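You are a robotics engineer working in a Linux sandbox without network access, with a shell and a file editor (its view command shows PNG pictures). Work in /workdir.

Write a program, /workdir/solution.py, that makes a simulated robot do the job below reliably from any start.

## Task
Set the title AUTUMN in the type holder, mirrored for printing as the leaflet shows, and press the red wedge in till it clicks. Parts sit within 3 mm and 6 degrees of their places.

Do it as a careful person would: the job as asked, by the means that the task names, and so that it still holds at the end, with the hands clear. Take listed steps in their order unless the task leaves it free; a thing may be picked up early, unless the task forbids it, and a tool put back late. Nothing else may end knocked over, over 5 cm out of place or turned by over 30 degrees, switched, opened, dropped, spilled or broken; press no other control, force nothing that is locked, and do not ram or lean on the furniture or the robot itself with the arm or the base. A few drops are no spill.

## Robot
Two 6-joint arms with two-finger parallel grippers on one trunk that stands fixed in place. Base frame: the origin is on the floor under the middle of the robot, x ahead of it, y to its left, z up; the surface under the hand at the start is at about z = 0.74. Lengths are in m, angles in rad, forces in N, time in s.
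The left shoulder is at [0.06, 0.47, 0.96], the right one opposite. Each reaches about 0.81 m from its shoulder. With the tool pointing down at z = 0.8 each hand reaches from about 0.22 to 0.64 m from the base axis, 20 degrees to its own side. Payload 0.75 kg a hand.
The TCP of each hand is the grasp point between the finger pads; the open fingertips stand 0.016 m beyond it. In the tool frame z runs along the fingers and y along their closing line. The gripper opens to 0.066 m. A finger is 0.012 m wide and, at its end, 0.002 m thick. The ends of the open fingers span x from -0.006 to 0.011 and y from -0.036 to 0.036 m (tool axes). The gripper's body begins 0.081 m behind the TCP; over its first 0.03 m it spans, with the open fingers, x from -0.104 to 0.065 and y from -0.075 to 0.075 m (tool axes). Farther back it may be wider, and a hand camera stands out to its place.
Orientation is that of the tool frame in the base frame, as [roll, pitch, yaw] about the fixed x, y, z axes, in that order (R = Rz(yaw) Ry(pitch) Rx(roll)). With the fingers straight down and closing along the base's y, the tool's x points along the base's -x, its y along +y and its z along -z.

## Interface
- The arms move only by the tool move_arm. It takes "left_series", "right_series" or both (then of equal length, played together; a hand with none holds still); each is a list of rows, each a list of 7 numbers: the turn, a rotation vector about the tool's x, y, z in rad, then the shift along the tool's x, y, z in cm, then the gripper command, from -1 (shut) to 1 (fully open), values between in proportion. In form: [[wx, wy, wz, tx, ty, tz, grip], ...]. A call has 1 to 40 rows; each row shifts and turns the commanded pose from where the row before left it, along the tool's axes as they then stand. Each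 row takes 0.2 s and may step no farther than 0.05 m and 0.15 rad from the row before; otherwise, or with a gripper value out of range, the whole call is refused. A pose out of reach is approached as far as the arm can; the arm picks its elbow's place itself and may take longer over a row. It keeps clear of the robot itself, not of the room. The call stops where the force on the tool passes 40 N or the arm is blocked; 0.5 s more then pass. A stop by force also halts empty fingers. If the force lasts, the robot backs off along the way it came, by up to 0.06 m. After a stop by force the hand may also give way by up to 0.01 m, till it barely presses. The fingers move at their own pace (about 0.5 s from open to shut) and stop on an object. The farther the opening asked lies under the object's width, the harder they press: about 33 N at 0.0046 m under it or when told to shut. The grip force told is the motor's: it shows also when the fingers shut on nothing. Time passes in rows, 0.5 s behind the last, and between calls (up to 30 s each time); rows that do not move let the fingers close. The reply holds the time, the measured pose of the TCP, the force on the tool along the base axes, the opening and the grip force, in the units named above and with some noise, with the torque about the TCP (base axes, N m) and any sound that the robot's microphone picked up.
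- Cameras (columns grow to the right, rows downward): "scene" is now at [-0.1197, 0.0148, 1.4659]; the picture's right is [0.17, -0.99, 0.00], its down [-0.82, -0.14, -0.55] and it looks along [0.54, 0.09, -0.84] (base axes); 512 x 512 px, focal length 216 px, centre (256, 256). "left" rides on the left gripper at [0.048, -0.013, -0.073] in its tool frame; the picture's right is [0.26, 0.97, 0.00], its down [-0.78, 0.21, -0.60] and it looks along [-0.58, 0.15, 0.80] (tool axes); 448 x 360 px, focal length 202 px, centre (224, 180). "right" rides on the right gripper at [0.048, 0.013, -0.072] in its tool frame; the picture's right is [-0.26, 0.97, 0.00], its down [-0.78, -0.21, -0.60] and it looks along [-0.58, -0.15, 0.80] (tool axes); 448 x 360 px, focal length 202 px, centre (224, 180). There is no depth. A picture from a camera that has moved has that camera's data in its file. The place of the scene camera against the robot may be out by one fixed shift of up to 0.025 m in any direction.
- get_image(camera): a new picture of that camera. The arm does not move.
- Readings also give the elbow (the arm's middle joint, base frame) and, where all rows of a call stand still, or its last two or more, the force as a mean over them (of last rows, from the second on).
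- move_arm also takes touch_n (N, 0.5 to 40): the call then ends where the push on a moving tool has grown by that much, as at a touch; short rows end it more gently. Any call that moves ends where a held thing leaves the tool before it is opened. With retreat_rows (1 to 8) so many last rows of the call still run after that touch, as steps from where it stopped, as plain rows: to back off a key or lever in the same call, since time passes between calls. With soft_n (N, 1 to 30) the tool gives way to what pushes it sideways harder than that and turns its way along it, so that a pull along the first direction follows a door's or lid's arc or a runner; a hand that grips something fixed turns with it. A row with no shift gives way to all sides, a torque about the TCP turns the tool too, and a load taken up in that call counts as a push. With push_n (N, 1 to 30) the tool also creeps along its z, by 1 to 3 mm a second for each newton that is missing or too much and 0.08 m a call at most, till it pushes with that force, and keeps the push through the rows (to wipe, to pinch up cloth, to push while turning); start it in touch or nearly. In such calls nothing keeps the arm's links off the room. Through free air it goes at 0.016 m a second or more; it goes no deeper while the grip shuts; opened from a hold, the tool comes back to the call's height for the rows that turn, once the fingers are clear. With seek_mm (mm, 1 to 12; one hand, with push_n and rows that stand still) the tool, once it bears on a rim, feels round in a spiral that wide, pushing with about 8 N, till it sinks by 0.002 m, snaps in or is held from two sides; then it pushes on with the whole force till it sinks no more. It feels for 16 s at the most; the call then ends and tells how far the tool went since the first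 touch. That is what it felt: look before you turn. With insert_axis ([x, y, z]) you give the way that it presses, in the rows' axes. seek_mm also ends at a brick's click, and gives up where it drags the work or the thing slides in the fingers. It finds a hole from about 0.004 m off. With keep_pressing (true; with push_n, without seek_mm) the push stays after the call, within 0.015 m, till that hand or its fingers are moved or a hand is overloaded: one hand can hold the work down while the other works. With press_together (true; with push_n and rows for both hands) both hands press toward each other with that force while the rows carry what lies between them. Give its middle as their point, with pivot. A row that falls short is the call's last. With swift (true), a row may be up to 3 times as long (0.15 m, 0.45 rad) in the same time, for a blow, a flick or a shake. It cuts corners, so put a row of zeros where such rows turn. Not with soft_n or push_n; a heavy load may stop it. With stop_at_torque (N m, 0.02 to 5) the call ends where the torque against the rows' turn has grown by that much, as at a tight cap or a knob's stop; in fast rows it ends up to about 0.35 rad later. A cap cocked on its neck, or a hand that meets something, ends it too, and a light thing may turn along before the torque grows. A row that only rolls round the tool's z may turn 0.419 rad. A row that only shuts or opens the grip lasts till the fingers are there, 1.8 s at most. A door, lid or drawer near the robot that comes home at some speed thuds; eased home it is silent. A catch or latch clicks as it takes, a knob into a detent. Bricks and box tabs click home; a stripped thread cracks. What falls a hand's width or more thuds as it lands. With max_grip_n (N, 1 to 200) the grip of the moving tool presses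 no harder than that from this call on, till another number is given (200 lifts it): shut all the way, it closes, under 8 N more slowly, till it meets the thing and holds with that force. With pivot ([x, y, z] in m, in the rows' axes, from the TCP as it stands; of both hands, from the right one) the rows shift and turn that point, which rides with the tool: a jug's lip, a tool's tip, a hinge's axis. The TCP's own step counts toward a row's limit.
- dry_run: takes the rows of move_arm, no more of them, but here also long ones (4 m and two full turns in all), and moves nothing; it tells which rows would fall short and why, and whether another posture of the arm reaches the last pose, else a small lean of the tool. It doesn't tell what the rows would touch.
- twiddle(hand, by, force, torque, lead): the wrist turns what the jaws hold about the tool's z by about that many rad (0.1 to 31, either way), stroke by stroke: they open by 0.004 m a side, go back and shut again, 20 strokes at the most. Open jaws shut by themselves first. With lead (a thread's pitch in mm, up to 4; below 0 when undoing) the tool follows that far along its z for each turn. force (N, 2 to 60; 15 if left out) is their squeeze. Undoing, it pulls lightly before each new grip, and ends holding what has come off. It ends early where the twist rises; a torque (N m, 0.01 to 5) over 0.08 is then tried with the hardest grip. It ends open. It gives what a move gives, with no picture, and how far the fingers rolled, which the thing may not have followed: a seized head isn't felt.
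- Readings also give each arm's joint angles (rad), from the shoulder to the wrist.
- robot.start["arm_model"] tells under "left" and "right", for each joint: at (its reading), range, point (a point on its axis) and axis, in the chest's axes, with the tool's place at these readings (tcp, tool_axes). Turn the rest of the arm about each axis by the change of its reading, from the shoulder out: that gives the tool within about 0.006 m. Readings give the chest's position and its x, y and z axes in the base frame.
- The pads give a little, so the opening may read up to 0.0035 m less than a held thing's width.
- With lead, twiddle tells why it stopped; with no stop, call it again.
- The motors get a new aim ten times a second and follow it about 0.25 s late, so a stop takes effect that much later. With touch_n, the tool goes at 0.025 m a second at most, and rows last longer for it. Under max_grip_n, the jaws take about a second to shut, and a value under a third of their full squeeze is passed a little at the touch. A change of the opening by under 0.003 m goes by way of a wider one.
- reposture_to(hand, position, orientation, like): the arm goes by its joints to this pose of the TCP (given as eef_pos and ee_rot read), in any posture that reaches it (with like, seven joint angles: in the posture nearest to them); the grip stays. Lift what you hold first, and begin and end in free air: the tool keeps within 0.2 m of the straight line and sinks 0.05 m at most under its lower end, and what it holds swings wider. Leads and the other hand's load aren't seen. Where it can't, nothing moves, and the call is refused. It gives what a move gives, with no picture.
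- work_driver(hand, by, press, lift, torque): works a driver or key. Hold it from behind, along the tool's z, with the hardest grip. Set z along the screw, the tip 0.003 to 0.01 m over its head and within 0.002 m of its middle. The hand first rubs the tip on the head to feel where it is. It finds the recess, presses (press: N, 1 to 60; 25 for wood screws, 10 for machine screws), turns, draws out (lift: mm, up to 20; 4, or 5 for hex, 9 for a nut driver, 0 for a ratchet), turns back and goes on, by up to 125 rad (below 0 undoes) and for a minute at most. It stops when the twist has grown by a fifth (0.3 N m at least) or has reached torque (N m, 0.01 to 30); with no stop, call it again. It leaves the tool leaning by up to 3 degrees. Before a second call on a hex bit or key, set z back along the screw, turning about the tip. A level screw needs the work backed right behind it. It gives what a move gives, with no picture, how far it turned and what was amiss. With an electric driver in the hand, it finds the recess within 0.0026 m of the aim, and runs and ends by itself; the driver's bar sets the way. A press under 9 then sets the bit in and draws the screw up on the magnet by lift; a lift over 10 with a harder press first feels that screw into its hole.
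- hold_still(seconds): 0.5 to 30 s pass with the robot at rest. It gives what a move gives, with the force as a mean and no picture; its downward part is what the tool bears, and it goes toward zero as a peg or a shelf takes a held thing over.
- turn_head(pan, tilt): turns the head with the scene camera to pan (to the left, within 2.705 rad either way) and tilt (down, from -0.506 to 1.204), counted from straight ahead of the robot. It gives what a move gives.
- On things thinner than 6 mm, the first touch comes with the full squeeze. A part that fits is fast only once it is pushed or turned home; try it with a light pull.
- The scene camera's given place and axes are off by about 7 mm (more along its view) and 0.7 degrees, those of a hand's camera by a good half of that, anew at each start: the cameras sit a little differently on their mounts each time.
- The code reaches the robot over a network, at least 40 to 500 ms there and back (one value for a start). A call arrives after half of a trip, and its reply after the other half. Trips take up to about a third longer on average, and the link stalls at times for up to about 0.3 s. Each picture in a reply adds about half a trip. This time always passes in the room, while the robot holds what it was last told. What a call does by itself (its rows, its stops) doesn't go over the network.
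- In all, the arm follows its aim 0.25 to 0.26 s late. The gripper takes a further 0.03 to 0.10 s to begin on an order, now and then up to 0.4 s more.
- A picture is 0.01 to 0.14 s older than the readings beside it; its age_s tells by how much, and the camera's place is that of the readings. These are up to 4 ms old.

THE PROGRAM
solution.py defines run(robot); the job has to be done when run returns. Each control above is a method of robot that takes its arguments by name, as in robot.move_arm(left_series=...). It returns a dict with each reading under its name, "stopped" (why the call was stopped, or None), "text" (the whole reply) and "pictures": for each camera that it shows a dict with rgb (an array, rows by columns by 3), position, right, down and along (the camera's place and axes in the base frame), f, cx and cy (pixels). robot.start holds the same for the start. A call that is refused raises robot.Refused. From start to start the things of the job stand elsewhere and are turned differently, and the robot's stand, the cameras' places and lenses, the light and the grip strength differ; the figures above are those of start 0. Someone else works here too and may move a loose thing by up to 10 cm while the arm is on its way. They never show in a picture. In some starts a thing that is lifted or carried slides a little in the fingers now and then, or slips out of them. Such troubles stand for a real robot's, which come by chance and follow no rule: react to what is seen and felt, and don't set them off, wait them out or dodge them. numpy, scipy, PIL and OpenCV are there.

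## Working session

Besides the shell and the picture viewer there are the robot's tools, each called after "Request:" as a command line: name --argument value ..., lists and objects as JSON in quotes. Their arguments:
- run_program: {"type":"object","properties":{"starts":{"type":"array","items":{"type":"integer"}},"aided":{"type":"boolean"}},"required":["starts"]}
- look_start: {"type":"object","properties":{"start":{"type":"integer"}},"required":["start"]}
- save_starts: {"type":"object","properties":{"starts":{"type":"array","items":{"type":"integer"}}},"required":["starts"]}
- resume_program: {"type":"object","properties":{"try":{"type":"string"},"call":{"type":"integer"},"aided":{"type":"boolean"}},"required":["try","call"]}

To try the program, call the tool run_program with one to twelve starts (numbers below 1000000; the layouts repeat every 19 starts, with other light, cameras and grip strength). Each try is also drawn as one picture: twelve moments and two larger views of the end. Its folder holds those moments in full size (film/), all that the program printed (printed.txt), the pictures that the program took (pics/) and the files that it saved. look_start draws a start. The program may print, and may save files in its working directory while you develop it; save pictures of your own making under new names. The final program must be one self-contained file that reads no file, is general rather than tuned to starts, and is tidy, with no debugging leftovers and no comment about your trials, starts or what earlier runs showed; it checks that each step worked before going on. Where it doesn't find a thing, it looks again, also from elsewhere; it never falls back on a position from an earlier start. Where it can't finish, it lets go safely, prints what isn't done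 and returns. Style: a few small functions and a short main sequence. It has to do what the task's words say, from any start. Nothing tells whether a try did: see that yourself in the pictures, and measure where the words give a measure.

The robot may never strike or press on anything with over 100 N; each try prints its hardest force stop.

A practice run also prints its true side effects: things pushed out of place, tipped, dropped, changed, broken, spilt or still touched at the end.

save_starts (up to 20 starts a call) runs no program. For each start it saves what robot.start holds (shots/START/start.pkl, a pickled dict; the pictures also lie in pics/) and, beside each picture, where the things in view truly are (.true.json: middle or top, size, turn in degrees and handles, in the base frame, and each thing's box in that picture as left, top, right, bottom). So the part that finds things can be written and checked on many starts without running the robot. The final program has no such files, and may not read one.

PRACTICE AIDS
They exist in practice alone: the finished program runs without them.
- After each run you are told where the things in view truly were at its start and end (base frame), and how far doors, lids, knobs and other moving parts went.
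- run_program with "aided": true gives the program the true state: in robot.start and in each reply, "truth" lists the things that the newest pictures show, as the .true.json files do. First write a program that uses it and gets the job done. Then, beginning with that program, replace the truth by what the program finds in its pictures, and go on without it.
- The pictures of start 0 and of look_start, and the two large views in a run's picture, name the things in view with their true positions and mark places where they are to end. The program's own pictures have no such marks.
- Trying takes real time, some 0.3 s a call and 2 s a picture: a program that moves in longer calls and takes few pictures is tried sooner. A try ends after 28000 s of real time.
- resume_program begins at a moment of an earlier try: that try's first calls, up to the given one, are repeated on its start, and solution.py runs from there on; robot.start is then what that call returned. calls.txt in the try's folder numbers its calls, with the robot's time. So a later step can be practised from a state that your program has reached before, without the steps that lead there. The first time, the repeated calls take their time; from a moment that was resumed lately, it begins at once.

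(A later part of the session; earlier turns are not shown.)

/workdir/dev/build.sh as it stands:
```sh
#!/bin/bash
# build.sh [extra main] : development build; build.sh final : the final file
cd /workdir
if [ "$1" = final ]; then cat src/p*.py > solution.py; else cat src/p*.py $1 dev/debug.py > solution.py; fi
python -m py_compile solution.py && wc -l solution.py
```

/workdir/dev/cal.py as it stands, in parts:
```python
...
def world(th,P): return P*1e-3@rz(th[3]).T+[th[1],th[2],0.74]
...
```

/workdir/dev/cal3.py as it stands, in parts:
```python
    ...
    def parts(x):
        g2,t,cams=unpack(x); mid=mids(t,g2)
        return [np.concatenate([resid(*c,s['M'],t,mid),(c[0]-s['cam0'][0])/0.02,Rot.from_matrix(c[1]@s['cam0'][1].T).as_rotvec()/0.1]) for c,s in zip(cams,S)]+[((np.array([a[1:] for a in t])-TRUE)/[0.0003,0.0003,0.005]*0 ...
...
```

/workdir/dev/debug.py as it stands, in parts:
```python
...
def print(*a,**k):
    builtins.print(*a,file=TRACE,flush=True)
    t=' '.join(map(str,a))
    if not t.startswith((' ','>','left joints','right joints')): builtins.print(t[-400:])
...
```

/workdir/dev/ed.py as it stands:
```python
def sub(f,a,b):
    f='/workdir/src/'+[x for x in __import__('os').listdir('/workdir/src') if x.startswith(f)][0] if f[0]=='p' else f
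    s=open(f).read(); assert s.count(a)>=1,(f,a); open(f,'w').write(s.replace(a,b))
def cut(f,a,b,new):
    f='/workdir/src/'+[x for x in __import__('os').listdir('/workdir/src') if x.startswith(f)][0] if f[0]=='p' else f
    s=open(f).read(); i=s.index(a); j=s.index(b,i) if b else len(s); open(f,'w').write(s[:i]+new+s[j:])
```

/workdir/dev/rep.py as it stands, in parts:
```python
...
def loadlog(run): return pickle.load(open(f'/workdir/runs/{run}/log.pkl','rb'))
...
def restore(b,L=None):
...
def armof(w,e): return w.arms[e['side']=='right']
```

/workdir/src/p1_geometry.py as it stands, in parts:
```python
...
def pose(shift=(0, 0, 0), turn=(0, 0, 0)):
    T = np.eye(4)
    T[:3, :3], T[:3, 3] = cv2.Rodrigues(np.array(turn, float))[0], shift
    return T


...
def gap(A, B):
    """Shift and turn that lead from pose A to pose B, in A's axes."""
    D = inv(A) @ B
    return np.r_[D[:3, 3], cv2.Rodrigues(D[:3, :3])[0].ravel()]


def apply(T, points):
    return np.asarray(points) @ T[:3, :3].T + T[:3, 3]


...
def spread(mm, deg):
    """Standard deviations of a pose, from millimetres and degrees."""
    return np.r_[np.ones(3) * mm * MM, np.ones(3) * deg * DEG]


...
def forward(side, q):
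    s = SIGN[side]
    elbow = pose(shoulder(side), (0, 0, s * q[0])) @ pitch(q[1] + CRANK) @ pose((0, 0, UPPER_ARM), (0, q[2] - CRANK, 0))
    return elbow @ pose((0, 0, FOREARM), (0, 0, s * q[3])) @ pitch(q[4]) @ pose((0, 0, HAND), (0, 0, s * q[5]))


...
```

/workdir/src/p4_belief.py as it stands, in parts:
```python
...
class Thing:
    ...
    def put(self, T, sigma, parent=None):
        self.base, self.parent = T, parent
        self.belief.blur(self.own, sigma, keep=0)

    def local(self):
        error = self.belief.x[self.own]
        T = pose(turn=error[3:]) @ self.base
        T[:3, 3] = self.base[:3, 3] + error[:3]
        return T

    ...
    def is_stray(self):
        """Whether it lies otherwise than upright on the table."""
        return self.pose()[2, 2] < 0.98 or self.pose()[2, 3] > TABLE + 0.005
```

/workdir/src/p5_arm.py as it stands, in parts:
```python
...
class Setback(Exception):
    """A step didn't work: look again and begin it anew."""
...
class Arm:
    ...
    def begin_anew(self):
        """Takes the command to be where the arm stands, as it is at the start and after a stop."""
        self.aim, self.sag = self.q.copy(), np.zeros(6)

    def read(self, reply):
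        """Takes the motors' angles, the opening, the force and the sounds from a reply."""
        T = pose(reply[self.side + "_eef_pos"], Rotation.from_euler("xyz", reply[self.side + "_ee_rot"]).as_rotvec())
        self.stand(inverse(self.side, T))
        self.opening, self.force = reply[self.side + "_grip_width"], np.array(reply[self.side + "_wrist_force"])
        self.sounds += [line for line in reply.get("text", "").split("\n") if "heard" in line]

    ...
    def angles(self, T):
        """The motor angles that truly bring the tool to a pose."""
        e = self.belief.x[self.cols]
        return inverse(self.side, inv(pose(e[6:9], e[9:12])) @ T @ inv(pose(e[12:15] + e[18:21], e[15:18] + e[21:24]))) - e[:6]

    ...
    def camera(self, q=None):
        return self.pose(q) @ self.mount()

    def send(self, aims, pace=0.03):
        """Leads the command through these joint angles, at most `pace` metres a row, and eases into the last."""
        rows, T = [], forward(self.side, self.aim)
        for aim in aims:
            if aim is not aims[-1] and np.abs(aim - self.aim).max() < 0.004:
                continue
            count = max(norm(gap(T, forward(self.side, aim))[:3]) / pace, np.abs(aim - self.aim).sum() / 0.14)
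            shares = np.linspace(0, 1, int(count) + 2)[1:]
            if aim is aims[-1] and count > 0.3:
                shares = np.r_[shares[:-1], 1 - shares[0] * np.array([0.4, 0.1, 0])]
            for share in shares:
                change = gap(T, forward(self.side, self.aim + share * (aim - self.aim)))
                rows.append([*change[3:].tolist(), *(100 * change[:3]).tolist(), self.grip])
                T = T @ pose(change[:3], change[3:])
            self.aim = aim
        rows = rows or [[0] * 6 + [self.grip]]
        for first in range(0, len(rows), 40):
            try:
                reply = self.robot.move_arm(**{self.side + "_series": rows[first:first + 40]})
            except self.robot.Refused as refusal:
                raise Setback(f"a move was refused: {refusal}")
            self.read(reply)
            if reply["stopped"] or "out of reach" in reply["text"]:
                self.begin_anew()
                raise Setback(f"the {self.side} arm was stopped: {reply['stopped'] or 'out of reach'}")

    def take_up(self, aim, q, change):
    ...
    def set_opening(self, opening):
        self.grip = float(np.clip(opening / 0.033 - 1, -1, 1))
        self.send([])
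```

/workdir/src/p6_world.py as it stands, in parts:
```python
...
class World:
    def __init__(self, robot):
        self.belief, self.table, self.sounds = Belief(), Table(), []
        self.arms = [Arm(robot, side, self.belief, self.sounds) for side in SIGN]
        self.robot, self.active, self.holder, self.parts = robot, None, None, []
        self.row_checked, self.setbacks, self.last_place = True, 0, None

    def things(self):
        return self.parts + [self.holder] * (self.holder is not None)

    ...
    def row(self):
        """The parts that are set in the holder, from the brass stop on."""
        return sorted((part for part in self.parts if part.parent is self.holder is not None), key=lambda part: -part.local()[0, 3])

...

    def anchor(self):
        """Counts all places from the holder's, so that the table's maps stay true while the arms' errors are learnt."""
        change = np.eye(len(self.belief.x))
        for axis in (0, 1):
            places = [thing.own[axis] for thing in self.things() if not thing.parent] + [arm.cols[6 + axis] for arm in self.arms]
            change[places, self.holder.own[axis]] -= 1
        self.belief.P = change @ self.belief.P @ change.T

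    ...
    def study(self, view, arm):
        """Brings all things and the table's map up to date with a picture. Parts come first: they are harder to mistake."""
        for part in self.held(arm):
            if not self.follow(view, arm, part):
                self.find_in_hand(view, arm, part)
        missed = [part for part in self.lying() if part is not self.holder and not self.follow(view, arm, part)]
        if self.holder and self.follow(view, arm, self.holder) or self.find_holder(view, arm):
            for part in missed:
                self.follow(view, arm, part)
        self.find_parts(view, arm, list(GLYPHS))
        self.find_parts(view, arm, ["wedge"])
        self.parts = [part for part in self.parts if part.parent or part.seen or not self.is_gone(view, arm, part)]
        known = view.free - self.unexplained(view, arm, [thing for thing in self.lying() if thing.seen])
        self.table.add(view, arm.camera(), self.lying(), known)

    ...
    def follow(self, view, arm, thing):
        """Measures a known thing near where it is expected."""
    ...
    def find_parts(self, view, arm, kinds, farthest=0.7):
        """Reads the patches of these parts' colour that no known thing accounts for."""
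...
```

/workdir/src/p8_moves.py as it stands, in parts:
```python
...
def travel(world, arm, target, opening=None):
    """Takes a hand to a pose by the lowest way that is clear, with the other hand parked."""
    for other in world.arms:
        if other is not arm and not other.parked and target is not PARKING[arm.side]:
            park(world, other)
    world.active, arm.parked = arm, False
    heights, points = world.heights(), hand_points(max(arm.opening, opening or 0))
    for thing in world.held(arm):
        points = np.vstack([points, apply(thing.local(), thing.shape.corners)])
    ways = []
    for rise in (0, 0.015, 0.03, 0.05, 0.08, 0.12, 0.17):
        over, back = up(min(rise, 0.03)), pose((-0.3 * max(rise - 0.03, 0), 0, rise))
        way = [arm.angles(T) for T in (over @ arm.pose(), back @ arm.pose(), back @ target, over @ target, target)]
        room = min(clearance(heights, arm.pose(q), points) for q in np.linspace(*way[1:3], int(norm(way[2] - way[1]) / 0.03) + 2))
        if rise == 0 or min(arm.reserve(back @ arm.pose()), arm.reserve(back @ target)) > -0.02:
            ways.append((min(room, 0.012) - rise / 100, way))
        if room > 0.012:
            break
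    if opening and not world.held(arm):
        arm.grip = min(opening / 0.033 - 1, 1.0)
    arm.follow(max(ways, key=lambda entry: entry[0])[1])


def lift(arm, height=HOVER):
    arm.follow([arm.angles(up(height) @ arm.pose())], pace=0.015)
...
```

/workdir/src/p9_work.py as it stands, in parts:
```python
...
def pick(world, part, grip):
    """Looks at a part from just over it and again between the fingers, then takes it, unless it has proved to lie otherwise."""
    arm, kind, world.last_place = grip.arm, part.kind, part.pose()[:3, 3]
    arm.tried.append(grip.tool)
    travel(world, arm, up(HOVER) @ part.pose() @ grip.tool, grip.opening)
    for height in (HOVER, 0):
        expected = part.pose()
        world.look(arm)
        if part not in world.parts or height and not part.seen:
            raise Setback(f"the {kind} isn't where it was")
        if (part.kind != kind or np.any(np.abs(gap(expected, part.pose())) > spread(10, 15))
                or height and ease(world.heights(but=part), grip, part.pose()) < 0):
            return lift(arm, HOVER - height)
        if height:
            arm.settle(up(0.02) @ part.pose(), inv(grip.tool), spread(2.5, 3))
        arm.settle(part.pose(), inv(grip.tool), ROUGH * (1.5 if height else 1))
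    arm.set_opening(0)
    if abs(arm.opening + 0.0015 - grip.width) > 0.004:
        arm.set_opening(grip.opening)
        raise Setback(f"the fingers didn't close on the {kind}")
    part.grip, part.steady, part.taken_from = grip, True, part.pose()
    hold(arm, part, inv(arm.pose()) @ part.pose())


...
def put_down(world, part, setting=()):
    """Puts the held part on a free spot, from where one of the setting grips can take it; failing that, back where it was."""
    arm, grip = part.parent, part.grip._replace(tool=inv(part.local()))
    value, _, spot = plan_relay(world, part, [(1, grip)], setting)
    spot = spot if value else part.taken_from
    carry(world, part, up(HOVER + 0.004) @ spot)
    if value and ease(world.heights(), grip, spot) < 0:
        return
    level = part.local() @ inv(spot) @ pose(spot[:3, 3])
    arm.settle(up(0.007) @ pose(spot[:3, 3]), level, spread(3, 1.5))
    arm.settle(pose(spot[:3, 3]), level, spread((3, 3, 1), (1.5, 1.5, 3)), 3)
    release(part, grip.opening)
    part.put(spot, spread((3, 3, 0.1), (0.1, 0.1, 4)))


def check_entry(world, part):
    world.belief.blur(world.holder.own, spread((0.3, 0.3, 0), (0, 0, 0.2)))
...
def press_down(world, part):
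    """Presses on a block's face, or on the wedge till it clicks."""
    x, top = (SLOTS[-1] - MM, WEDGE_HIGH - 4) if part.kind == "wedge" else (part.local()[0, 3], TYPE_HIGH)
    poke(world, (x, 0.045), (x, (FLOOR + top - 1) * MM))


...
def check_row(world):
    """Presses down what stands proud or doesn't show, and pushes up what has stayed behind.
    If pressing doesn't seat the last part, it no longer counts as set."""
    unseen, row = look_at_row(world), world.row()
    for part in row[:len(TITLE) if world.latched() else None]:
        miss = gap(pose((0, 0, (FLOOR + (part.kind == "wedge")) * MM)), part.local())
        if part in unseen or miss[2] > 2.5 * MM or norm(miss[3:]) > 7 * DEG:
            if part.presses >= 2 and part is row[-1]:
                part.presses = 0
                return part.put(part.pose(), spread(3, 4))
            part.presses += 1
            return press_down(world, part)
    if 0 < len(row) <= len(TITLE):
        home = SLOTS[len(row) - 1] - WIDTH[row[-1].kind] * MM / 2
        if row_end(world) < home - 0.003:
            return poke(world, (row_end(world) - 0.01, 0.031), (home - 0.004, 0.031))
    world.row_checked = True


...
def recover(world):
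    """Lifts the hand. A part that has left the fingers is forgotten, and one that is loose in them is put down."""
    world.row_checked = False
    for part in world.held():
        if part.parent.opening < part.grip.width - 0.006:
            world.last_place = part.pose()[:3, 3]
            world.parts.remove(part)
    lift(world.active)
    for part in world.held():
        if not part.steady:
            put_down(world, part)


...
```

```bash
cd /workdir; cat dev/lib.py | head -30; cat > dev/t40.py <<'E'
exec(open('/workdir/dev/rep.py').read())
L=loadlog('021_start767678')
for n in (133,134):
    e=L['log'][n]; w=restore(e['before'],L); a=armof(w,e)
    print(n,a.side,a.q.round(2),a.pose()[:3,3], 'z axis',a.pose()[:3,2].round(2),'x axis',a.pose()[:3,0].round(2))
    for t in w.things(): print('  ',t.kind,t.pose()[:3,3].round(3),t.pose()[2,:3].round(2), t.parent and 'P', apply(inv(a.camera()),t.pose()[:3,3]).round(3))
    print([(t['name'],np.round(t['centre'],3).tolist(),t.get('tilt')) for t in e['truth']])
E
python dev/t40.py
```

```text
import sys,glob,pickle,time
sys.path.insert(0,'/workdir/dev')
from sheet import *
for f in sorted(glob.glob('/workdir/src/p*.py')): exec(compile(open(f).read(),f,'exec'))
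np.set_printoptions(suppress=True,linewidth=200,precision=3)
class FakeRobot:
    def __init__(s,start): s.start=start
def draw(w,arm,view,rgb,s=2):
    o=cv2.resize(np.ascontiguousarray((255*(rgb/255.)**0.7).astype(np.uint8)),None,fx=s,fy=s,interpolation=cv2.INTER_CUBIC)
    c,_=cv2.findContours(cv2.resize(view.free,None,fx=s,fy=s,interpolation=0),cv2.RETR_LIST,cv2.CHAIN_APPROX_SIMPLE); cv2.drawContours(o,c,-1,(0,0,255),1)
    for t in w.things():
        T=inv(arm.camera())@t.pose()
        e,ol=visible_edges(view,t.shape,T,w.blockers(arm,t),t.parent is not arm)
        for p in view.project(apply(T,e[:,:2].mean(1))): cv2.circle(o,tuple(int(x) for x in ((p+.5)*s-.5)*16),16,(0,255,0) if t.seen else (255,0,255),-1,cv2.LINE_AA,4)
        if len(e):
            p=view.project(T[:3,3])*s; f=getattr(t,'fit',None)
            cv2.putText(o,t.kind+(' %.2f'%f.matched if f else ''),(int(p[0])+20,int(p[1])-20),0,0.6,(255,255,0),2)
    return o
def report(w,truth):
    for t in w.things():
        T=t.pose(); nm='type holder' if t.kind=='holder' else 'locking wedge' if t.kind=='wedge' else f'letter-{t.kind.lower()} type block'
        c=[x for x in truth if x['name']==nm]
        if not c: print('  ',t.kind,T[:3,3],'not in truth'); continue
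        c=min(c,key=lambda x:norm(T[:2,3]-x['centre'][:2])); a=(np.degrees(np.arctan2(T[1,0],T[0,0]))-c['yaw']+180)%360-180
        print('  ',t.kind,T[:3,3],'err mm',((T[:2,3]-c['centre'][:2])*1e3).round(1),'deg %.1f'%a,'clar %d'%t.clarity)
133 right [ 0.79  0.79  1.22 -0.01  1.15  2.29] [ 0.425 -0.102  0.805] z axis [-0.   -0.01 -1.  ] x axis [-0.01  1.   -0.01]
   U [ 0.526 -0.076  0.755] [ 0.01 -0.01  1.  ] P [ 0.088 -0.073  0.101]
   A [ 0.524 -0.101  0.754] [-0.01  0.    1.  ] P [ 0.092 -0.055  0.117]
   T [ 0.528 -0.055  0.754] [ 0.   -0.03  1.  ] P [ 0.084 -0.091  0.089]
   M [ 0.533 -0.003  0.754] [-0.04 -0.01  1.  ] P [ 0.077 -0.131  0.057]
   U [ 0.531 -0.033  0.755] [0.02 0.01 1.  ] P [ 0.081 -0.108  0.075]
   N [ 0.425 -0.1    0.778] [ 0. -0.  1.] P [-0.004 -0.02   0.112]
   W [ 0.372 -0.019  0.74 ] [0. 0. 1.] None [-0.075 -0.095  0.103]
   V [0.428 0.043 0.74 ] [0. 0. 1.] None [-0.037 -0.154  0.058]
   wedge [0.404 0.238 0.74 ] [0. 0. 1.] None [-0.11  -0.299 -0.053]
   holder [ 0.531 -0.03   0.74 ] [-0.    0.01  1.  ] None [ 0.081 -0.119  0.085]
[('type holder', [0.534, -0.026, 0.753], 0), ('letter-a type block', [0.527, -0.097, 0.766], 0), ('letter-u type block', [0.529, -0.073, 0.766], 0), ('letter-t type block', [0.531, -0.051, 0.766], 0), ('letter-u type block', [0.533, -0.029, 0.766], 0), ('letter-m type block', [0.536, -0.001, 0.766], 0), ('letter-n type block', [0.429, -0.095, 0.785], 1), ('locking wedge', [0.406, 0.238, 0.75], 0), ('letter-w type block', [0.376, -0.017, 0.752], 0), ('letter-v type block', [0.431, 0.045, 0.752], 0), ('stove pillar', [0.396, -0.331, 0.773], 0), ('type leaflet', [0.695, 0.005, 0.873], 0), ('stove pillar', [0.396, -0.377, 0.773], 0), ('tealight', [0.536, -0.375, 0.747], 0), ('pillar rack', [0.396, -0.4, 0.746], 0), ('stove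 pillar', [0.396, -0.423, 0.773], 0)]
134 left [0.94 1.05 0.94 0.65 0.77 2.03] [ 0.378 -0.106  0.789] z axis [-0.1  -0.63 -0.77] x axis [-0.03 -0.77  0.64]
   U [ 0.526 -0.077  0.755] [ 0.02 -0.01  1.  ] P [-0.153  0.006  0.094]
   A [ 0.524 -0.101  0.754] [-0.02 -0.    1.  ] P [-0.148 -0.018  0.096]
   T [ 0.528 -0.055  0.754] [ 0.   -0.03  1.  ] P [-0.157  0.028  0.093]
   M [ 0.534 -0.004  0.754] [-0.03 -0.01  1.  ] P [-0.168  0.078  0.089]
   U [ 0.531 -0.033  0.755] [0.02 0.01 1.  ] P [-0.162  0.049  0.091]
   N [ 0.425 -0.1    0.74 ] [0. 0. 1.] None [-0.055 -0.004  0.131]
   W [ 0.372 -0.02   0.74 ] [0. 0. 1.] None [-0.013  0.082  0.139]
   V [0.428 0.043 0.74 ] [0. 0. 1.] None [-0.075  0.137  0.123]
   wedge [0.404 0.238 0.74 ] [0. 0. 1.] None [-0.074  0.334  0.119]
   holder [ 0.531 -0.03   0.74 ] [-0.    0.01  1.  ] None [-0.166  0.052  0.105]
[('type holder', [0.534, -0.026, 0.753], 0), ('letter-a type block', [0.527, -0.097, 0.766], 0), ('letter-u type block', [0.529, -0.073, 0.766], 0), ('letter-t type block', [0.531, -0.051, 0.766], 0), ('letter-u type block', [0.533, -0.029, 0.766], 0), ('letter-m type block', [0.536, -0.001, 0.766], 0), ('letter-n type block', [0.428, -0.095, 0.752], 0), ('locking wedge', [0.406, 0.238, 0.75], 0), ('letter-w type block', [0.376, -0.017, 0.752], 0), ('letter-v type block', [0.431, 0.045, 0.752], 0), ('stove pillar', [0.396, -0.377, 0.773], 0), ('stove pillar', [0.396, -0.331, 0.773], 0), ('stove pillar', [0.396, -0.423, 0.773], 0), ('seal handle', [0.396, -0.469, 0.777], 0), ('pillar rack', [0.396, -0.4, 0.746], 0), ('tealight', [0.536, -0.375, 0.747], 0)]
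```

```bash
cd /workdir; cat > dev/t41.py <<'E'
exec(open('/workdir/dev/rep.py').read())
import glob,os
for run in ['021_start767678']:
    L=loadlog(run); prev={}
    for (c,side,q0,path,q,a0,a1,sag) in L['moves']:
        m=(q-path[-1])
        if np.abs(m).max()>0.035:
            d=norm(forward(side,q)[:3,3]-forward(side,path[-1])[:3,3])
            print(c,side[0],'d %.0f'%(d*1e3),'miss',(m*1e3).round().astype(int),'a0-q0',((a0-q0)*1e3).round().astype(int),'a1-q',((a1-q)*1e3).round().astype(int),'q',q.round(2))
E
python dev/t41.py | head -70
```

```text
221 l d 39 miss [-24  11 101 -89 -92  91] a0-q0 [0 0 0 0 0 0] a1-q [ 24 -23 -97  91  94 -93] q [ 0.91  0.98  1.06 -0.8   0.54 -1.77]
223 l d 22 miss [   2  -42   45   84 -117  -30] a0-q0 [ 24 -23 -97  91  94 -93] a1-q [  25   43 -142    7  116   28] q [1.09 0.37 1.49 0.06 1.2  0.72]
229 l d 14 miss [-50  11 -34  24   0 -90] a0-q0 [  26    7 -129   15  117   -9] a1-q [ 76  -5 -95  -5 121  78] q [ 0.46 -0.32  2.24 -0.04  1.2   0.44]
307 l d 21 miss [ 45  25 -18 -12  18  58] a0-q0 [ 76  -5 -95  -5 121  78] a1-q [ 35  -6 -83   4  99  20] q [ 0.8   0.69  1.47 -0.07  1.01 -0.57]
316 l d 20 miss [-15  43 -62  36 120 -86] a0-q0 [ 32 -15 -67   5  94  27] a1-q [ 43 -54 -22 -26 -28 107] q [ 0.48  0.64  1.92  1.55  0.93 -2.47]
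322 l d 5 miss [  10  -84  112  -39 -145   88] a0-q0 [ 45 -74 -20 -38 -28 121] a1-q [  37   10 -140    1  121   33] q [ 0.96  0.21  1.75 -0.05  1.1   1.21]
328 l d 14 miss [ -51    9  -30   28   -6 -105] a0-q0 [  35   27 -124   19  114  -20] a1-q [ 82  -6 -94  -6 123  82] q [ 0.46 -0.32  2.24 -0.03  1.2   0.42]
338 l d 27 miss [ 57   2  12 -17  15  67] a0-q0 [ 82  -6 -94  -6 123  82] a1-q [  29   15 -106    9  105   15] q [ 0.92  0.72  1.32 -0.07  1.14 -1.16]
340 l d 22 miss [ 51  24 -32 -26   6  13] a0-q0 [  29   15 -106    9  105   15] a1-q [ 31  -9 -74  18  99   5] q [ 0.96  0.56  1.71 -0.2   0.72  0.58]
349 l d 7 miss [  7 -30  45 -20 -24  44] a0-q0 [ 35 -41 -57 -13  78  65] a1-q [  28   13 -101    5  102   21] q [ 0.86  0.68  1.36 -0.08  1.1  -1.18]
351 l d 20 miss [ -10   50  -73   66  105 -111] a0-q0 [  28   13 -101    5  102   21] a1-q [ 39 -61 -28 -59  -3 129] q [ 0.57  0.65  1.78  1.26  0.77 -2.15]
358 l d 18 miss [  22  -48   79 -134  -71  241] a0-q0 [ 45 -46 -23 -75  -8 141] a1-q [  17    3 -108   52   66  -92] q [ 1.26  0.78  1.49 -1.03  1.16 -0.7 ]
367 l d 8 miss [ -70  -12   -4   62  -22 -174] a0-q0 [ 18 -25 -98  54  88 -91] a1-q [ 86  11 -94  -8 106  86] q [ 0.43 -0.35  2.26  0.    1.2   0.34]
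456 l d 28 miss [ 63 -43  69 -18 -17  66] a0-q0 [ 86  11 -94  -8 106  86] a1-q [  26   54 -169   10  126   23] q [ 1.08  0.26  1.57 -0.04  1.35  1.  ]
465 l d 17 miss [ -54   12  -50   42   12 -113] a0-q0 [  24   35 -153   36  122  -34] a1-q [ 78  -1 -96  -5 113  82] q [ 0.46 -0.32  2.22 -0.02  1.22  0.42]
486 l d 50 miss [ 55  -3  36  55  34 -43] a0-q0 [ 78  -1 -96  -5 113  82] a1-q [  26   26 -139  -60   77  125] q [0.94 1.05 0.94 0.65 0.77 2.03]
489 l d 19 miss [  0 -21   8 -83 -38 126] a0-q0 [  27    3 -146  -76   93  134] a1-q [  26   24 -154    7  131    5] q [ 1.09  0.39  1.46 -0.11  1.28  0.87]
495 l d 16 miss [-49  14 -39  22  -1 -84] a0-q0 [  25   14 -139   16  118   -7] a1-q [ 74   0 -99  -3 123  74] q [ 0.45 -0.31  2.23 -0.04  1.2   0.43]
506 l d 25 miss [ 47  10   9 -47  14 112] a0-q0 [ 74   0 -99  -3 123  74] a1-q [  31   13 -115   41  106  -37] q [ 0.93  0.87  1.21 -0.4   0.62 -2.46]
509 l d 21 miss [   3   -9   13  121   35 -168] a0-q0 [  31   13 -115   41  106  -37] a1-q [  23   23 -128  -77   70  131] q [0.89 1.03 0.94 0.73 0.75 1.91]
515 l d 13 miss [-11   7 -24 -43  10  37] a0-q0 [  25   10 -111  -84   71  130] a1-q [ 34   5 -96 -40  58  93] q [0.56 1.05 0.81 0.64 1.05 1.76]
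517 l d 5 miss [  2  -4  -2 -42  -9   0] a0-q0 [ 34   5 -96 -40  58  93] a1-q [ 36   9 -95 -44  67  96] q [0.59 1.06 0.81 0.55 1.04 1.79]
530 l d 25 miss [-52 -11 -11 -35 -57  23] a0-q0 [  32  -16 -114  -49   67  105] a1-q [ 84  -5 -96 -14 124  79] q [ 0.45 -0.35  2.26 -0.1   1.16  0.54]
535 l d 30 miss [ 62 -13  46 -61   8 147] a0-q0 [ 84  -5 -96 -14 124  79] a1-q [  26   32 -149   48  113  -68] q [ 1.03  0.96  1.02 -0.65  0.95 -1.75]
561 l d 22 miss [ -57   17  -65   49   17 -140] a0-q0 [  28   17 -170   40  135  -53] a1-q [ 84   1 -98  -9 118  90] q [ 0.45 -0.32  2.2  -0.01  1.23  0.38]
566 l d 31 miss [ 61  -7  44 -57   6 159] a0-q0 [ 84   1 -98  -9 118  90] a1-q [  27   32 -150   45  109  -72] q [ 1.02  0.96  1.04 -0.65  0.94 -1.74]
568 l d 15 miss [ -4  40 -69  23   7 -35] a0-q0 [  27   32 -150   45  109  -72] a1-q [ 27 -32 -73  25 105 -34] q [ 0.89  0.8   1.43 -0.61  1.38 -0.71]
578 l d 5 miss [ -6 -13  16  33  -4 -81] a0-q0 [ 33 -16 -71  28  99 -37] a1-q [ 32   0 -79  -5  99  44] q [ 0.81  0.58  1.57  0.05  0.98 -1.39]
589 l d 14 miss [-48  14 -36  25   0 -98] a0-q0 [  36   35 -143   18  120  -16] a1-q [  80   -3 -100   -4  123   79] q [ 0.46 -0.32  2.22 -0.04  1.22  0.42]
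600 l d 35 miss [53 -8 31  5  8 37] a0-q0 [  80   -3 -100   -4  123   79] a1-q [  31   29 -138   -9  112   45] q [0.78 0.98 0.88 0.04 1.07 2.84]
603 l d 8 miss [  0  26 -44 -19  14  70] a0-q0 [  31   29 -138   -9  112   45] a1-q [ 32   4 -94  10  99 -25] q [ 0.88  0.92  1.16 -0.54  1.58 -0.55]
614 l d 14 miss [  -3    0    4   57   60 -123] a0-q0 [ 30 -12 -60  21  94 -26] a1-q [ 31  -6 -75 -36  37  95] q [0.53 1.   0.94 0.77 1.07 1.53]
634 l d 21 miss [-58 -20  12 -30 -66  13] a0-q0 [ 33 -26 -89 -46  67  99] a1-q [  89   -6 -101  -16  134   83] q [ 0.44 -0.36  2.29 -0.09  1.14  0.53]
640 l d 43 miss [ 59  27 -34  16  73  -5] a0-q0 [  89   -6 -101  -16  134   83] a1-q [ 34  -9 -73 -29  58  91] q [0.6  0.95 1.05 0.53 1.01 1.82]
643 l d 5 miss [  6 -35  69 -60 -60 127] a0-q0 [ 34  -9 -73 -29  58  91] a1-q [  28   26 -135   28  118  -36] q [ 0.85  0.92  0.99 -0.48  0.88 -2.09]
678 l d 10 miss [  -5   34  -48   69   61 -105] a0-q0 [  28   -5 -110   32  110  -23] a1-q [ 29 -13 -62 -37  50  82] q [0.53 0.95 1.04 0.58 1.   1.72]
681 l d 32 miss [   0  -25   -5 -121   33  188] a0-q0 [ 29 -13 -62 -37  50  82] a1-q [  28   12 -105   81   78 -103] q [ 0.9   0.86  1.18 -0.99  0.72 -1.6 ]
707 l d 9 miss [  2 -12  11  63 -12 -85] a0-q0 [  26  -23  -94   93   93 -105] a1-q [  27   13 -112   30  104  -20] q [ 0.92  0.9   1.1  -0.3   0.65 -2.62]
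710 l d 8 miss [  -7   26  -45   61   54 -102] a0-q0 [  27   13 -112   30  104  -20] a1-q [ 29 -13 -60 -31  48  82] q [0.53 0.94 1.04 0.57 0.99 1.73]
712 l d 23 miss [  0 -45  30 -53 -11 118] a0-q0 [ 29 -13 -60 -31  48  82] a1-q [  29   32 -135   19  112  -33] q [ 0.83  0.93  0.91 -0.47  0.95  1.03]
740 l d 11 miss [  -4   18  -39   63   51 -104] a0-q0 [  30  -18 -101   29  103  -21] a1-q [ 29 -13 -62 -34  52  83] q [0.54 0.93 1.05 0.57 0.99 1.72]
743 l d 22 miss [ -1 -39  24 -61  -7 121] a0-q0 [ 29 -13 -62 -34  52  83] a1-q [  31   26 -125   24  110  -35] q [ 0.84  0.92  0.94 -0.48  0.94 -2.1 ]
768 l d 8 miss [ -5  27 -43  52  56 -92] a0-q0 [ 28 -12 -97  25 102 -21] a1-q [ 29 -13 -54 -27  46  72] q [0.53 0.94 1.04 0.56 1.   1.73]
771 l d 27 miss [   0  -20   -8 -100   26  161] a0-q0 [ 29 -13 -54 -27  46  72] a1-q [ 30   7 -89  70  76 -86] q [ 0.9   0.86  1.18 -0.97  0.72 -1.62]
797 l d 15 miss [  1 -23  13  83 -25 -92] a0-q0 [  26  -35  -71  102   80 -103] a1-q [  29   12 -109   19  105  -11] q [ 0.92  0.89  1.11 -0.29  0.64 -2.62]
800 l d 6 miss [ -2 -14  24  28   0 -63] a0-q0 [  29   12 -109   19  105  -11] a1-q [  27   26 -133   -9  105   54] q [0.63 1.02 0.76 0.19 1.22 2.1 ]
802 l d 12 miss [  2  29 -41 -85  26 146] a0-q0 [  27   26 -133   -9  105   54] a1-q [ 28 -26 -86  73  76 -94] q [ 0.89  0.92  1.12 -0.93  0.74  1.47]
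831 l d 10 miss [ -2 -19  18  71 -20 -91] a0-q0 [ 28 -32 -73  94  80 -99] a1-q [  30   11 -104   24  100   -7] q [ 0.92  0.89  1.11 -0.3   0.65 -2.62]
834 l d 9 miss [ -5  20 -42  54  48 -87] a0-q0 [  30   11 -104   24  100   -7] a1-q [ 30  -9 -56 -30  49  79] q [0.53 0.94 1.04 0.56 0.99 1.74]
836 l d 16 miss [  2 -42  43 -50 -14 113] a0-q0 [ 30  -9 -56 -30  49  79] a1-q [  28   33 -141   17  111  -30] q [ 0.84  0.94  0.91 -0.46  0.97  1.02]
865 l d 10 miss [ -1 -25  29  35  -1 -70] a0-q0 [ 30 -18 -98  26  99 -21] a1-q [  26   30 -127   -8  100   49] q [0.64 1.02 0.76 0.2  1.23 2.09]
868 l d 6 miss [ -1  11  -6 -28  -7  80] a0-q0 [  26   30 -127   -8  100   49] a1-q [  31   -5 -121   17  106  -32] q [ 0.84  0.97  0.91 -0.45  0.95 -2.14]
895 l d 8 miss [ -4 -19  29  44  -1 -83] a0-q0 [ 25  13 -97  38  98 -32] a1-q [  26   32 -126   -6   99   51] q [0.63 1.02 0.76 0.21 1.22 2.08]
898 l d 13 miss [ -3  24 -35 -74  30 136] a0-q0 [  26   32 -126   -6   99   51] a1-q [ 29   8 -91  64  70 -82] q [ 0.89  0.91  1.15 -0.94  0.73 -1.66]
922 l d 12 miss [  0 -24  38  81 -21 -94] a0-q0 [  25  -30  -78   95   85 -103] a1-q [  29   17 -115   11  104   -6] q [ 0.92  0.89  1.13 -0.29  0.65 -2.62]
925 l d 4 miss [  0  11 -22  37  28 -36] a0-q0 [  29   17 -115   11  104   -6] a1-q [ 24   6 -94  55  76 -64] q [ 0.89  0.9   1.14 -0.81  0.73  1.28]
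951 l d 8 miss [ -2 -16  11  66 -10 -85] a0-q0 [ 26 -24 -89  82  92 -94] a1-q [  31   16 -112   17  102   -9] q [ 0.92  0.9   1.1  -0.31  0.66 -2.61]
954 l d 6 miss [ -1  -9  16  31   2 -64] a0-q0 [  31   16 -112   17  102   -9] a1-q [  28   26 -128  -14   99   58] q [0.64 1.03 0.75 0.19 1.23 2.1 ]
956 l d 4 miss [  2  -1  15 -37 -19  91] a0-q0 [  28   26 -128  -14   99   58] a1-q [  30    3 -136   20  115  -36] q [ 0.83  0.98  0.88 -0.45  0.96  0.99]
983 l d 9 miss [  0 -17  26  31   8 -66] a0-q0 [  31  -12 -102   21  106  -19] a1-q [  26   29 -128  -10   98   47] q [0.64 1.02 0.76 0.2  1.24 2.09]
986 l d 4 miss [  2   6   2 -35 -14  82] a0-q0 [  26   29 -128  -10   98   47] a1-q [  28    0 -130   22  112  -35] q [ 0.84  0.96  0.92 -0.46  0.94 -2.14]
1013 l d 5 miss [ -6 -17  31  38  -8 -73] a0-q0 [  26   15 -101   21  100  -18] a1-q [  28   32 -132  -14  109   52] q [0.63 1.02 0.77 0.2  1.21 2.09]
1016 l d 16 miss [ -3  24 -39 -93  31 148] a0-q0 [  28   32 -132  -14  109   52] a1-q [ 31   8 -93  76  77 -93] q [ 0.89  0.9   1.15 -0.96  0.73 -1.64]
1044 l d 9 miss [  1 -15  22  64 -23 -79] a0-q0 [ 27 -28 -85  88  85 -96] a1-q [  30   11 -107   20  104  -14] q [ 0.92  0.9   1.12 -0.31  0.64 -2.61]
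1075 l d 11 miss [  1 -17  16  70 -21 -91] a0-q0 [  27  -30  -79   87   81 -104] a1-q [  29   12 -103   13   99  -10] q [ 0.92  0.89  1.11 -0.3   0.65 -2.62]
1078 l d 19 miss [ -2  -7   2 103  15 -69] a0-q0 [  29   12 -103   13   99  -10] a1-q [  28   18 -112  -16   87   58] q [0.63 1.03 0.74 0.27 1.24 2.09]
1080 l d 4 miss [  0   1  11 -28 -20  83] a0-q0 [  28   18 -112  -16   87   58] a1-q [  32   -6 -116    9  105  -28] q [ 0.83  0.98  0.87 -0.44  0.96  0.98]
1107 l d 11 miss [ -2 -23  23  42   3 -78] a0-q0 [ 29 -17 -97  29  98 -30] a1-q [  27   30 -121  -13   95   48] q [0.63 1.01 0.76 0.21 1.23 2.08]
1110 l d 6 miss [ -3  10  -3 -26  -9  77] a0-q0 [  27   30 -121  -13   95   48] a1-q [  32   -3 -118   11  103  -29] q [ 0.84  0.97  0.91 -0.45  0.94 -2.14]
1138 l d 7 miss [ -3 -10  17  39   5 -75] a0-q0 [  27   17 -100   19   97  -14] a1-q [  27   27 -117  -11   92   46] q [0.63 1.03 0.75 0.2  1.23 2.08]Exception ignored on flushing sys.stdout:
BrokenPipeError: [Errno 32] Broken pipe
```

```bash
cd /workdir; grep -l "out of reach" runs/*/trace.txt runs/*/printed.txt 2>/dev/null; grep -h "^!! call.*out of reach" runs/*/trace.txt | cut -c1-330 | head -20; echo; grep -h "^!! call" runs/0{18,19,20,21}*/trace.txt | grep -v "heard" | cut -c1-260 | sed 's/call [0-9]*//' | sort | uniq -c | sort -rn | head -20
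```

```text
runs/012_start6/trace.txt
runs/015_start12/trace.txt
runs/021_start767678/trace.txt
runs/009_start1/printed.txt
runs/009_start17/printed.txt
runs/010_start1/printed.txt
runs/012_start6/printed.txt
runs/015_start12/printed.txt
runs/021_start767678/printed.txt
!! call 153 ["left hand out of reach, approached as far as the arm can: row 1 (row 1: the arm would meet the robot's body; short by 0.004 m and 0.0 rad)"]
!! call 220 ["left hand out of reach, approached as far as the arm can: row 1 (row 1: the arm can't take that pose from this posture; short by 0.0 m and 0.052 rad)"]

      1 !!  ["left hand out of reach, approached as far as the arm can: row 1 (row 1: the arm can't take that pose from this posture; short by 0.0 m and 0.052 rad)"]
```

```bash
cd /workdir; grep -h -B6 -A8 "out of reach" runs/015_start12/trace.txt | cut -c1-240 | head -40;  grep -h -A1 -B1 "out of reach" runs/009_start1/printed.txt runs/009_start17/printed.txt runs/010_start1/printed.txt | cut -c1-300 | head -30; cat > dev/t42.py <<'E'
exec(open('/workdir/dev/rep.py').read())
L=loadlog('015_start12')
for (c,side,q0,path,q,a0,a1,sag) in L['moves']:
    if 140<c<175: print(c,side[0],'a0-q0',((a0-q0)*1e3).round().astype(int),'a1-q',((a1-q)*1e3).round().astype(int))
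E
python dev/t42.py
```

```text
      follow ask [  487.3  -103.5   271.9  -264.8  -454.6 -4560.6] miss [  4.4 -11.2   2.8 -11.5  -1.8   0.1] play [-2 12  4 -1 -2  2]
  look 31 call 149 l 0.8s U+1.00/64 jump [-0.5 2.3 -0.2 -0.3 -0.0 -0.1]
      follow ask [-11.3  19.6  23.4  12.  -36.    0. ] miss [ 5.   2.5 -3.8 -4.8  3.   5.7] play [-2 12  3  1 -2 -4]
    settle 1  from [0.5 -5.1 19.1 0.3 -0.9 -0.3] to [-1.3 -1.6 -0.1 0.2 -0.1 0.0] F [-0.9, -1.1, 2.2]
      follow ask [ -5.3  34.5   0.    0.  -33.7   3.7] miss [-16.1  -5.6   4.   12.9   1.3  -3.9] play [ -2  12   0 -11  -2   5]
      follow ask [ 15.2   3.8   0.  -10.6  -7.2   0. ] miss [-13.8  -3.3  -0.7   2.5   0.8  -0. ] play [16 15  0 -2 -2  5]
!! call 153 ["left hand out of reach, approached as far as the arm can: row 1 (row 1: the arm would meet the robot's body; short by 0.004 m and 0.0 rad)"]
  SETBACK in pick : the left arm was stopped: out of reach
the left arm was stopped: out of reach
> recover call 153 
      follow ask [  0.1 -54.4  -3.9  10.7  56.3 -18.6] miss [12.1 32.1 -7.2  2.1  4.   1.8] play [  2 -12  -3   2   1  -2]
> survey call 154  
      follow ask [-217.4 -660.   541.8  303.8  384.9 3268.4] miss [  4.4 -21.4  16.2  -0.3  -5.8   3.3] play [ -2 -12   3   2   2   1]
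      follow ask [ -80.6   54.5  -62.4 -118.6 -129.8 -395.9] miss [-5.2 -2.9 10.9  6.2 -2.2  2.2] play [-2 12 -3 -1 -1 -1]
      follow ask [  17.5   -8.6   49.5 -241.2 -187.3  371.4] miss [-0.2  3.6 -8.7 -2.6  2.7 -3.2] play [  2 -16   3  -1  -2   1]
      follow ask [-428.9 -677.7  803.1  304.2  138.5 -369.2] miss [ 11.7 -18.6   2.   -1.9  -6.2   8.6] play [ -2 -12   3   2   1  -1]
      follow ask [ 552.4  657.9 -756.6   29.6  132.2  456.6] miss [ 6.3 -0.6 -1.1 -0.3  0.5 12.8] play [ 2 12 -4  2  2  2]
  File "solution.py", line 501, in send
    raise Setback(f"the {self.side} arm was stopped: {self.reply['stopped'] or 'out of reach'}")
<run_path>.Setback: the left arm was stopped: stopped in row 5 (left hand): the arm was blocked; the commanded pose is now the measured one
--
  File "solution.py", line 501, in send
    raise Setback(f"the {self.side} arm was stopped: {self.reply['stopped'] or 'out of reach'}")
<run_path>.Setback: the left arm was stopped: stopped in row 5 (left hand): the arm was blocked; the commanded pose is now the measured one
--
  File "solution.py", line 501, in send
    raise Setback(f"the {self.side} arm was stopped: {self.reply['stopped'] or 'out of reach'}")
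<run_path>.Setback: the left arm was stopped: stopped in row 4 (left hand): the arm was blocked (forearm on something outside); the commanded pose is now the measured one
--
  File "solution.py", line 501, in send
    raise Setback(f"the {self.side} arm was stopped: {self.reply['stopped'] or 'out of reach'}")
<run_path>.Setback: the left arm was stopped: stopped in row 4 (left hand): the arm was blocked (forearm on something outside); the commanded pose is now the measured one
--
  File "solution.py", line 522, in send
    raise Setback(f"the {self.side} arm was stopped: {self.reply['stopped'] or 'out of reach'}")
<run_path>.Setback: the right arm was stopped: stopped in row 3 (right hand): the force on the tool passed its limit at 40 N (the readings are from after the stop); the commanded pose is now the measured one
--
  File "solution.py", line 522, in send
    raise Setback(f"the {self.side} arm was stopped: {self.reply['stopped'] or 'out of reach'}")
<run_path>.Setback: the right arm was stopped: stopped in row 3 (right hand): the force on the tool passed its limit at 40 N (the readings are from after the stop); the commanded pose is now the measured one
142 l a0-q0 [ -1   1  13  -2 -13  -1] a1-q [ -1   5   9   4 -11  -3]
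143 l a0-q0 [ -1   5   9   4 -11  -3] a1-q [  2   6   8   0 -10  -1]
145 l a0-q0 [  1  -4  19  -2 -14   0] a1-q [  0 -27  -1  -4   1   2]
148 l a0-q0 [  0 -27  -1  -4   1   2] a1-q [-2  8  4  7  0  0]
150 l a0-q0 [-2  8  4  7  0  0] a1-q [-7  5  8 15 -3 -6]
151 l a0-q0 [-7  5  8 15 -3 -6] a1-q [ 9 11  4  2 -4  4]
152 l a0-q0 [ 9 11  4  2 -4  4] a1-q [27 14  4 -1 -5  4]
154 l a0-q0 [0 0 0 0 0 0] a1-q [-12 -44   4  -1  -2  -3]
156 l a0-q0 [-12 -44   4  -1  -2  -3] a1-q [-20 -23  -5   0   3  -4]
158 l a0-q0 [-20 -23  -5   0   3  -4] a1-q [-15   4 -23 -10   2  -9]
160 l a0-q0 [-15   4 -23 -10   2  -9] a1-q [-11 -23  -8  -7   0  -3]
162 l a0-q0 [-11 -23  -8  -7   0  -3] a1-q [-27  -5 -10  -2   9 -14]
163 r a0-q0 [  8  12  -1 -12  -1  12] a1-q [ 2 13 -7  2  1 -1]
165 r a0-q0 [ 2 13 -7  2  1 -1] a1-q [-1 10 -5 -4 -8 -2]
167 r a0-q0 [-1 10 -5 -4 -8 -2] a1-q [  2 -14   2  -5  -6   3]
169 r a0-q0 [  2 -14   2  -5  -6   3] a1-q [  1   1   0 -10   3   2]
171 l a0-q0 [-27  -5 -10  -2   9 -14] a1-q [-15  -9  -3   0  -5 -10]
173 l a0-q0 [-15  -9  -3   0  -5 -10] a1-q [-13 -39  -5  -3   0   1]
174 l a0-q0 [-13 -39  -5  -3   0   1] a1-q [-19 -31   1   1   6  -1]
```

```bash
cd /workdir; cp -r src src_bak4; cat > /tmp/e.py <<'E'
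exec(open('dev/ed.py').read())
sub('p5','''            if reply["stopped"] or "out of reach" in reply["text"]:
                self.begin_anew()
                raise Setback(f"the {self.side} arm was stopped: {reply['stopped'] or 'out of reach'}")
''','''            if reply["stopped"]:
                self.begin_anew()
                raise Setback(f"the {self.side} arm was stopped: {reply['stopped']}")
''')
sub('p6','''        self.row_checked, self.setbacks, self.last_place = True, 0, None
''','''        self.row_checked, self.setbacks, self.last_place, self.wedge_upright = True, 0, None, True
''')
sub('p6','''    def anchor(self):''','''    def lose(self, part):
        """Forgets a part that may now lie any way up, but for where to look for it."""
        self.parts.remove(part)
        self.last_place = part.pose()[:3, 3]
        self.wedge_upright &= part.kind != "wedge"

    def anchor(self):''')
sub('p6','''        self.find_parts(view, arm, ["wedge"])
''','''        if self.wedge_upright:    # one picture doesn't tell which way up it is
            self.find_parts(view, arm, ["wedge"])
''')
sub('p8','''    arm.follow(max(ways, key=lambda entry: entry[0])[1])
''','''    arm.follow(max(ways, key=lambda entry: entry[0])[1])
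    if norm(gap(arm.pose(), target)[:3]) > 0.018:
        arm.follow([arm.angles(target)])
''')
sub('p9','''    arm.set_opening(0)
    if abs(arm.opening + 0.0015''','''    if np.any(np.abs(gap(part.pose(), arm.pose() @ inv(grip.tool))) > spread(5, 6)):
        raise Setback(f"the fingers don't get round the {kind}")
    arm.set_opening(0)
    if abs(arm.opening + 0.0015''')
sub('p9','''part.grip, part.steady, part.taken_from = grip, True, part.pose()''','''part.grip, part.steady, part.taken_from = grip, not part.is_stray(), part.pose()''')
sub('p9','''    """Puts the held part on a free spot, from where one of the setting grips can take it; failing that, back where it was."""
    arm, grip = part.parent, part.grip._replace(tool=inv(part.local()))
''','''    """Puts the held part on a free spot, from where one of the setting grips can take it; failing that, back where it was.
    If it wasn't held steadily, it has to be found anew."""
    arm, grip, steady = part.parent, part.grip._replace(tool=inv(part.local())), part.steady
''')
sub('p9','''    part.put(spot, spread((3, 3, 0.1), (0.1, 0.1, 4)))
''','''    part.put(spot, spread((3, 3, 0.1), (0.1, 0.1, 4)))
    if not steady:
        world.lose(part)
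''')
sub('p9','''    """Presses on a block's face, or on the wedge till it clicks."""
''','''    """Presses on a block's face, or on the wedge till it clicks. If that has been in vain, the last part is to come out again."""
    part.presses += 1
    if part.presses > 3 and part is world.row()[-1]:
        return part.put(part.pose(), spread(3, 4))
''')
sub('p9','''    """Presses down what stands proud or doesn't show, and pushes up what has stayed behind.
    If pressing doesn't seat the last part, it no longer counts as set."""''','''    """Presses down what stands proud or doesn't show, and pushes up what has stayed behind."""''')
sub('p9','''            if part.presses >= 2 and part is row[-1]:
                part.presses = 0
                return part.put(part.pose(), spread(3, 4))
            part.presses += 1
''','')
sub('p9','''            world.last_place = part.pose()[:3, 3]
            world.parts.remove(part)
''','''            world.lose(part)
''')
E
python /tmp/e.py; dev/build.sh; grep -n "presses" src/*.py
```

```text
1639 solution.py
src/p1_geometry.py:1:"""Sets the title AUTUMN, mirrored, in the type holder and presses the wedge in till it clicks.
src/p4_belief.py:53:        self.clarity, self.seen, self.presses = 0, False, 0
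src/p5_arm.py:115:        """Creeps up on a pose of a point that rides with the tool, by the joints that promise most, unless it presses down too hard."""
src/p9_work.py:257:    part.presses += 1
src/p9_work.py:258:    if part.presses > 3 and part is world.row()[-1]:
src/p9_work.py:296:    """Does the next thing: checks the row, presses the wedge, or finds, takes, moves or sets the part for the first empty slot."""
```

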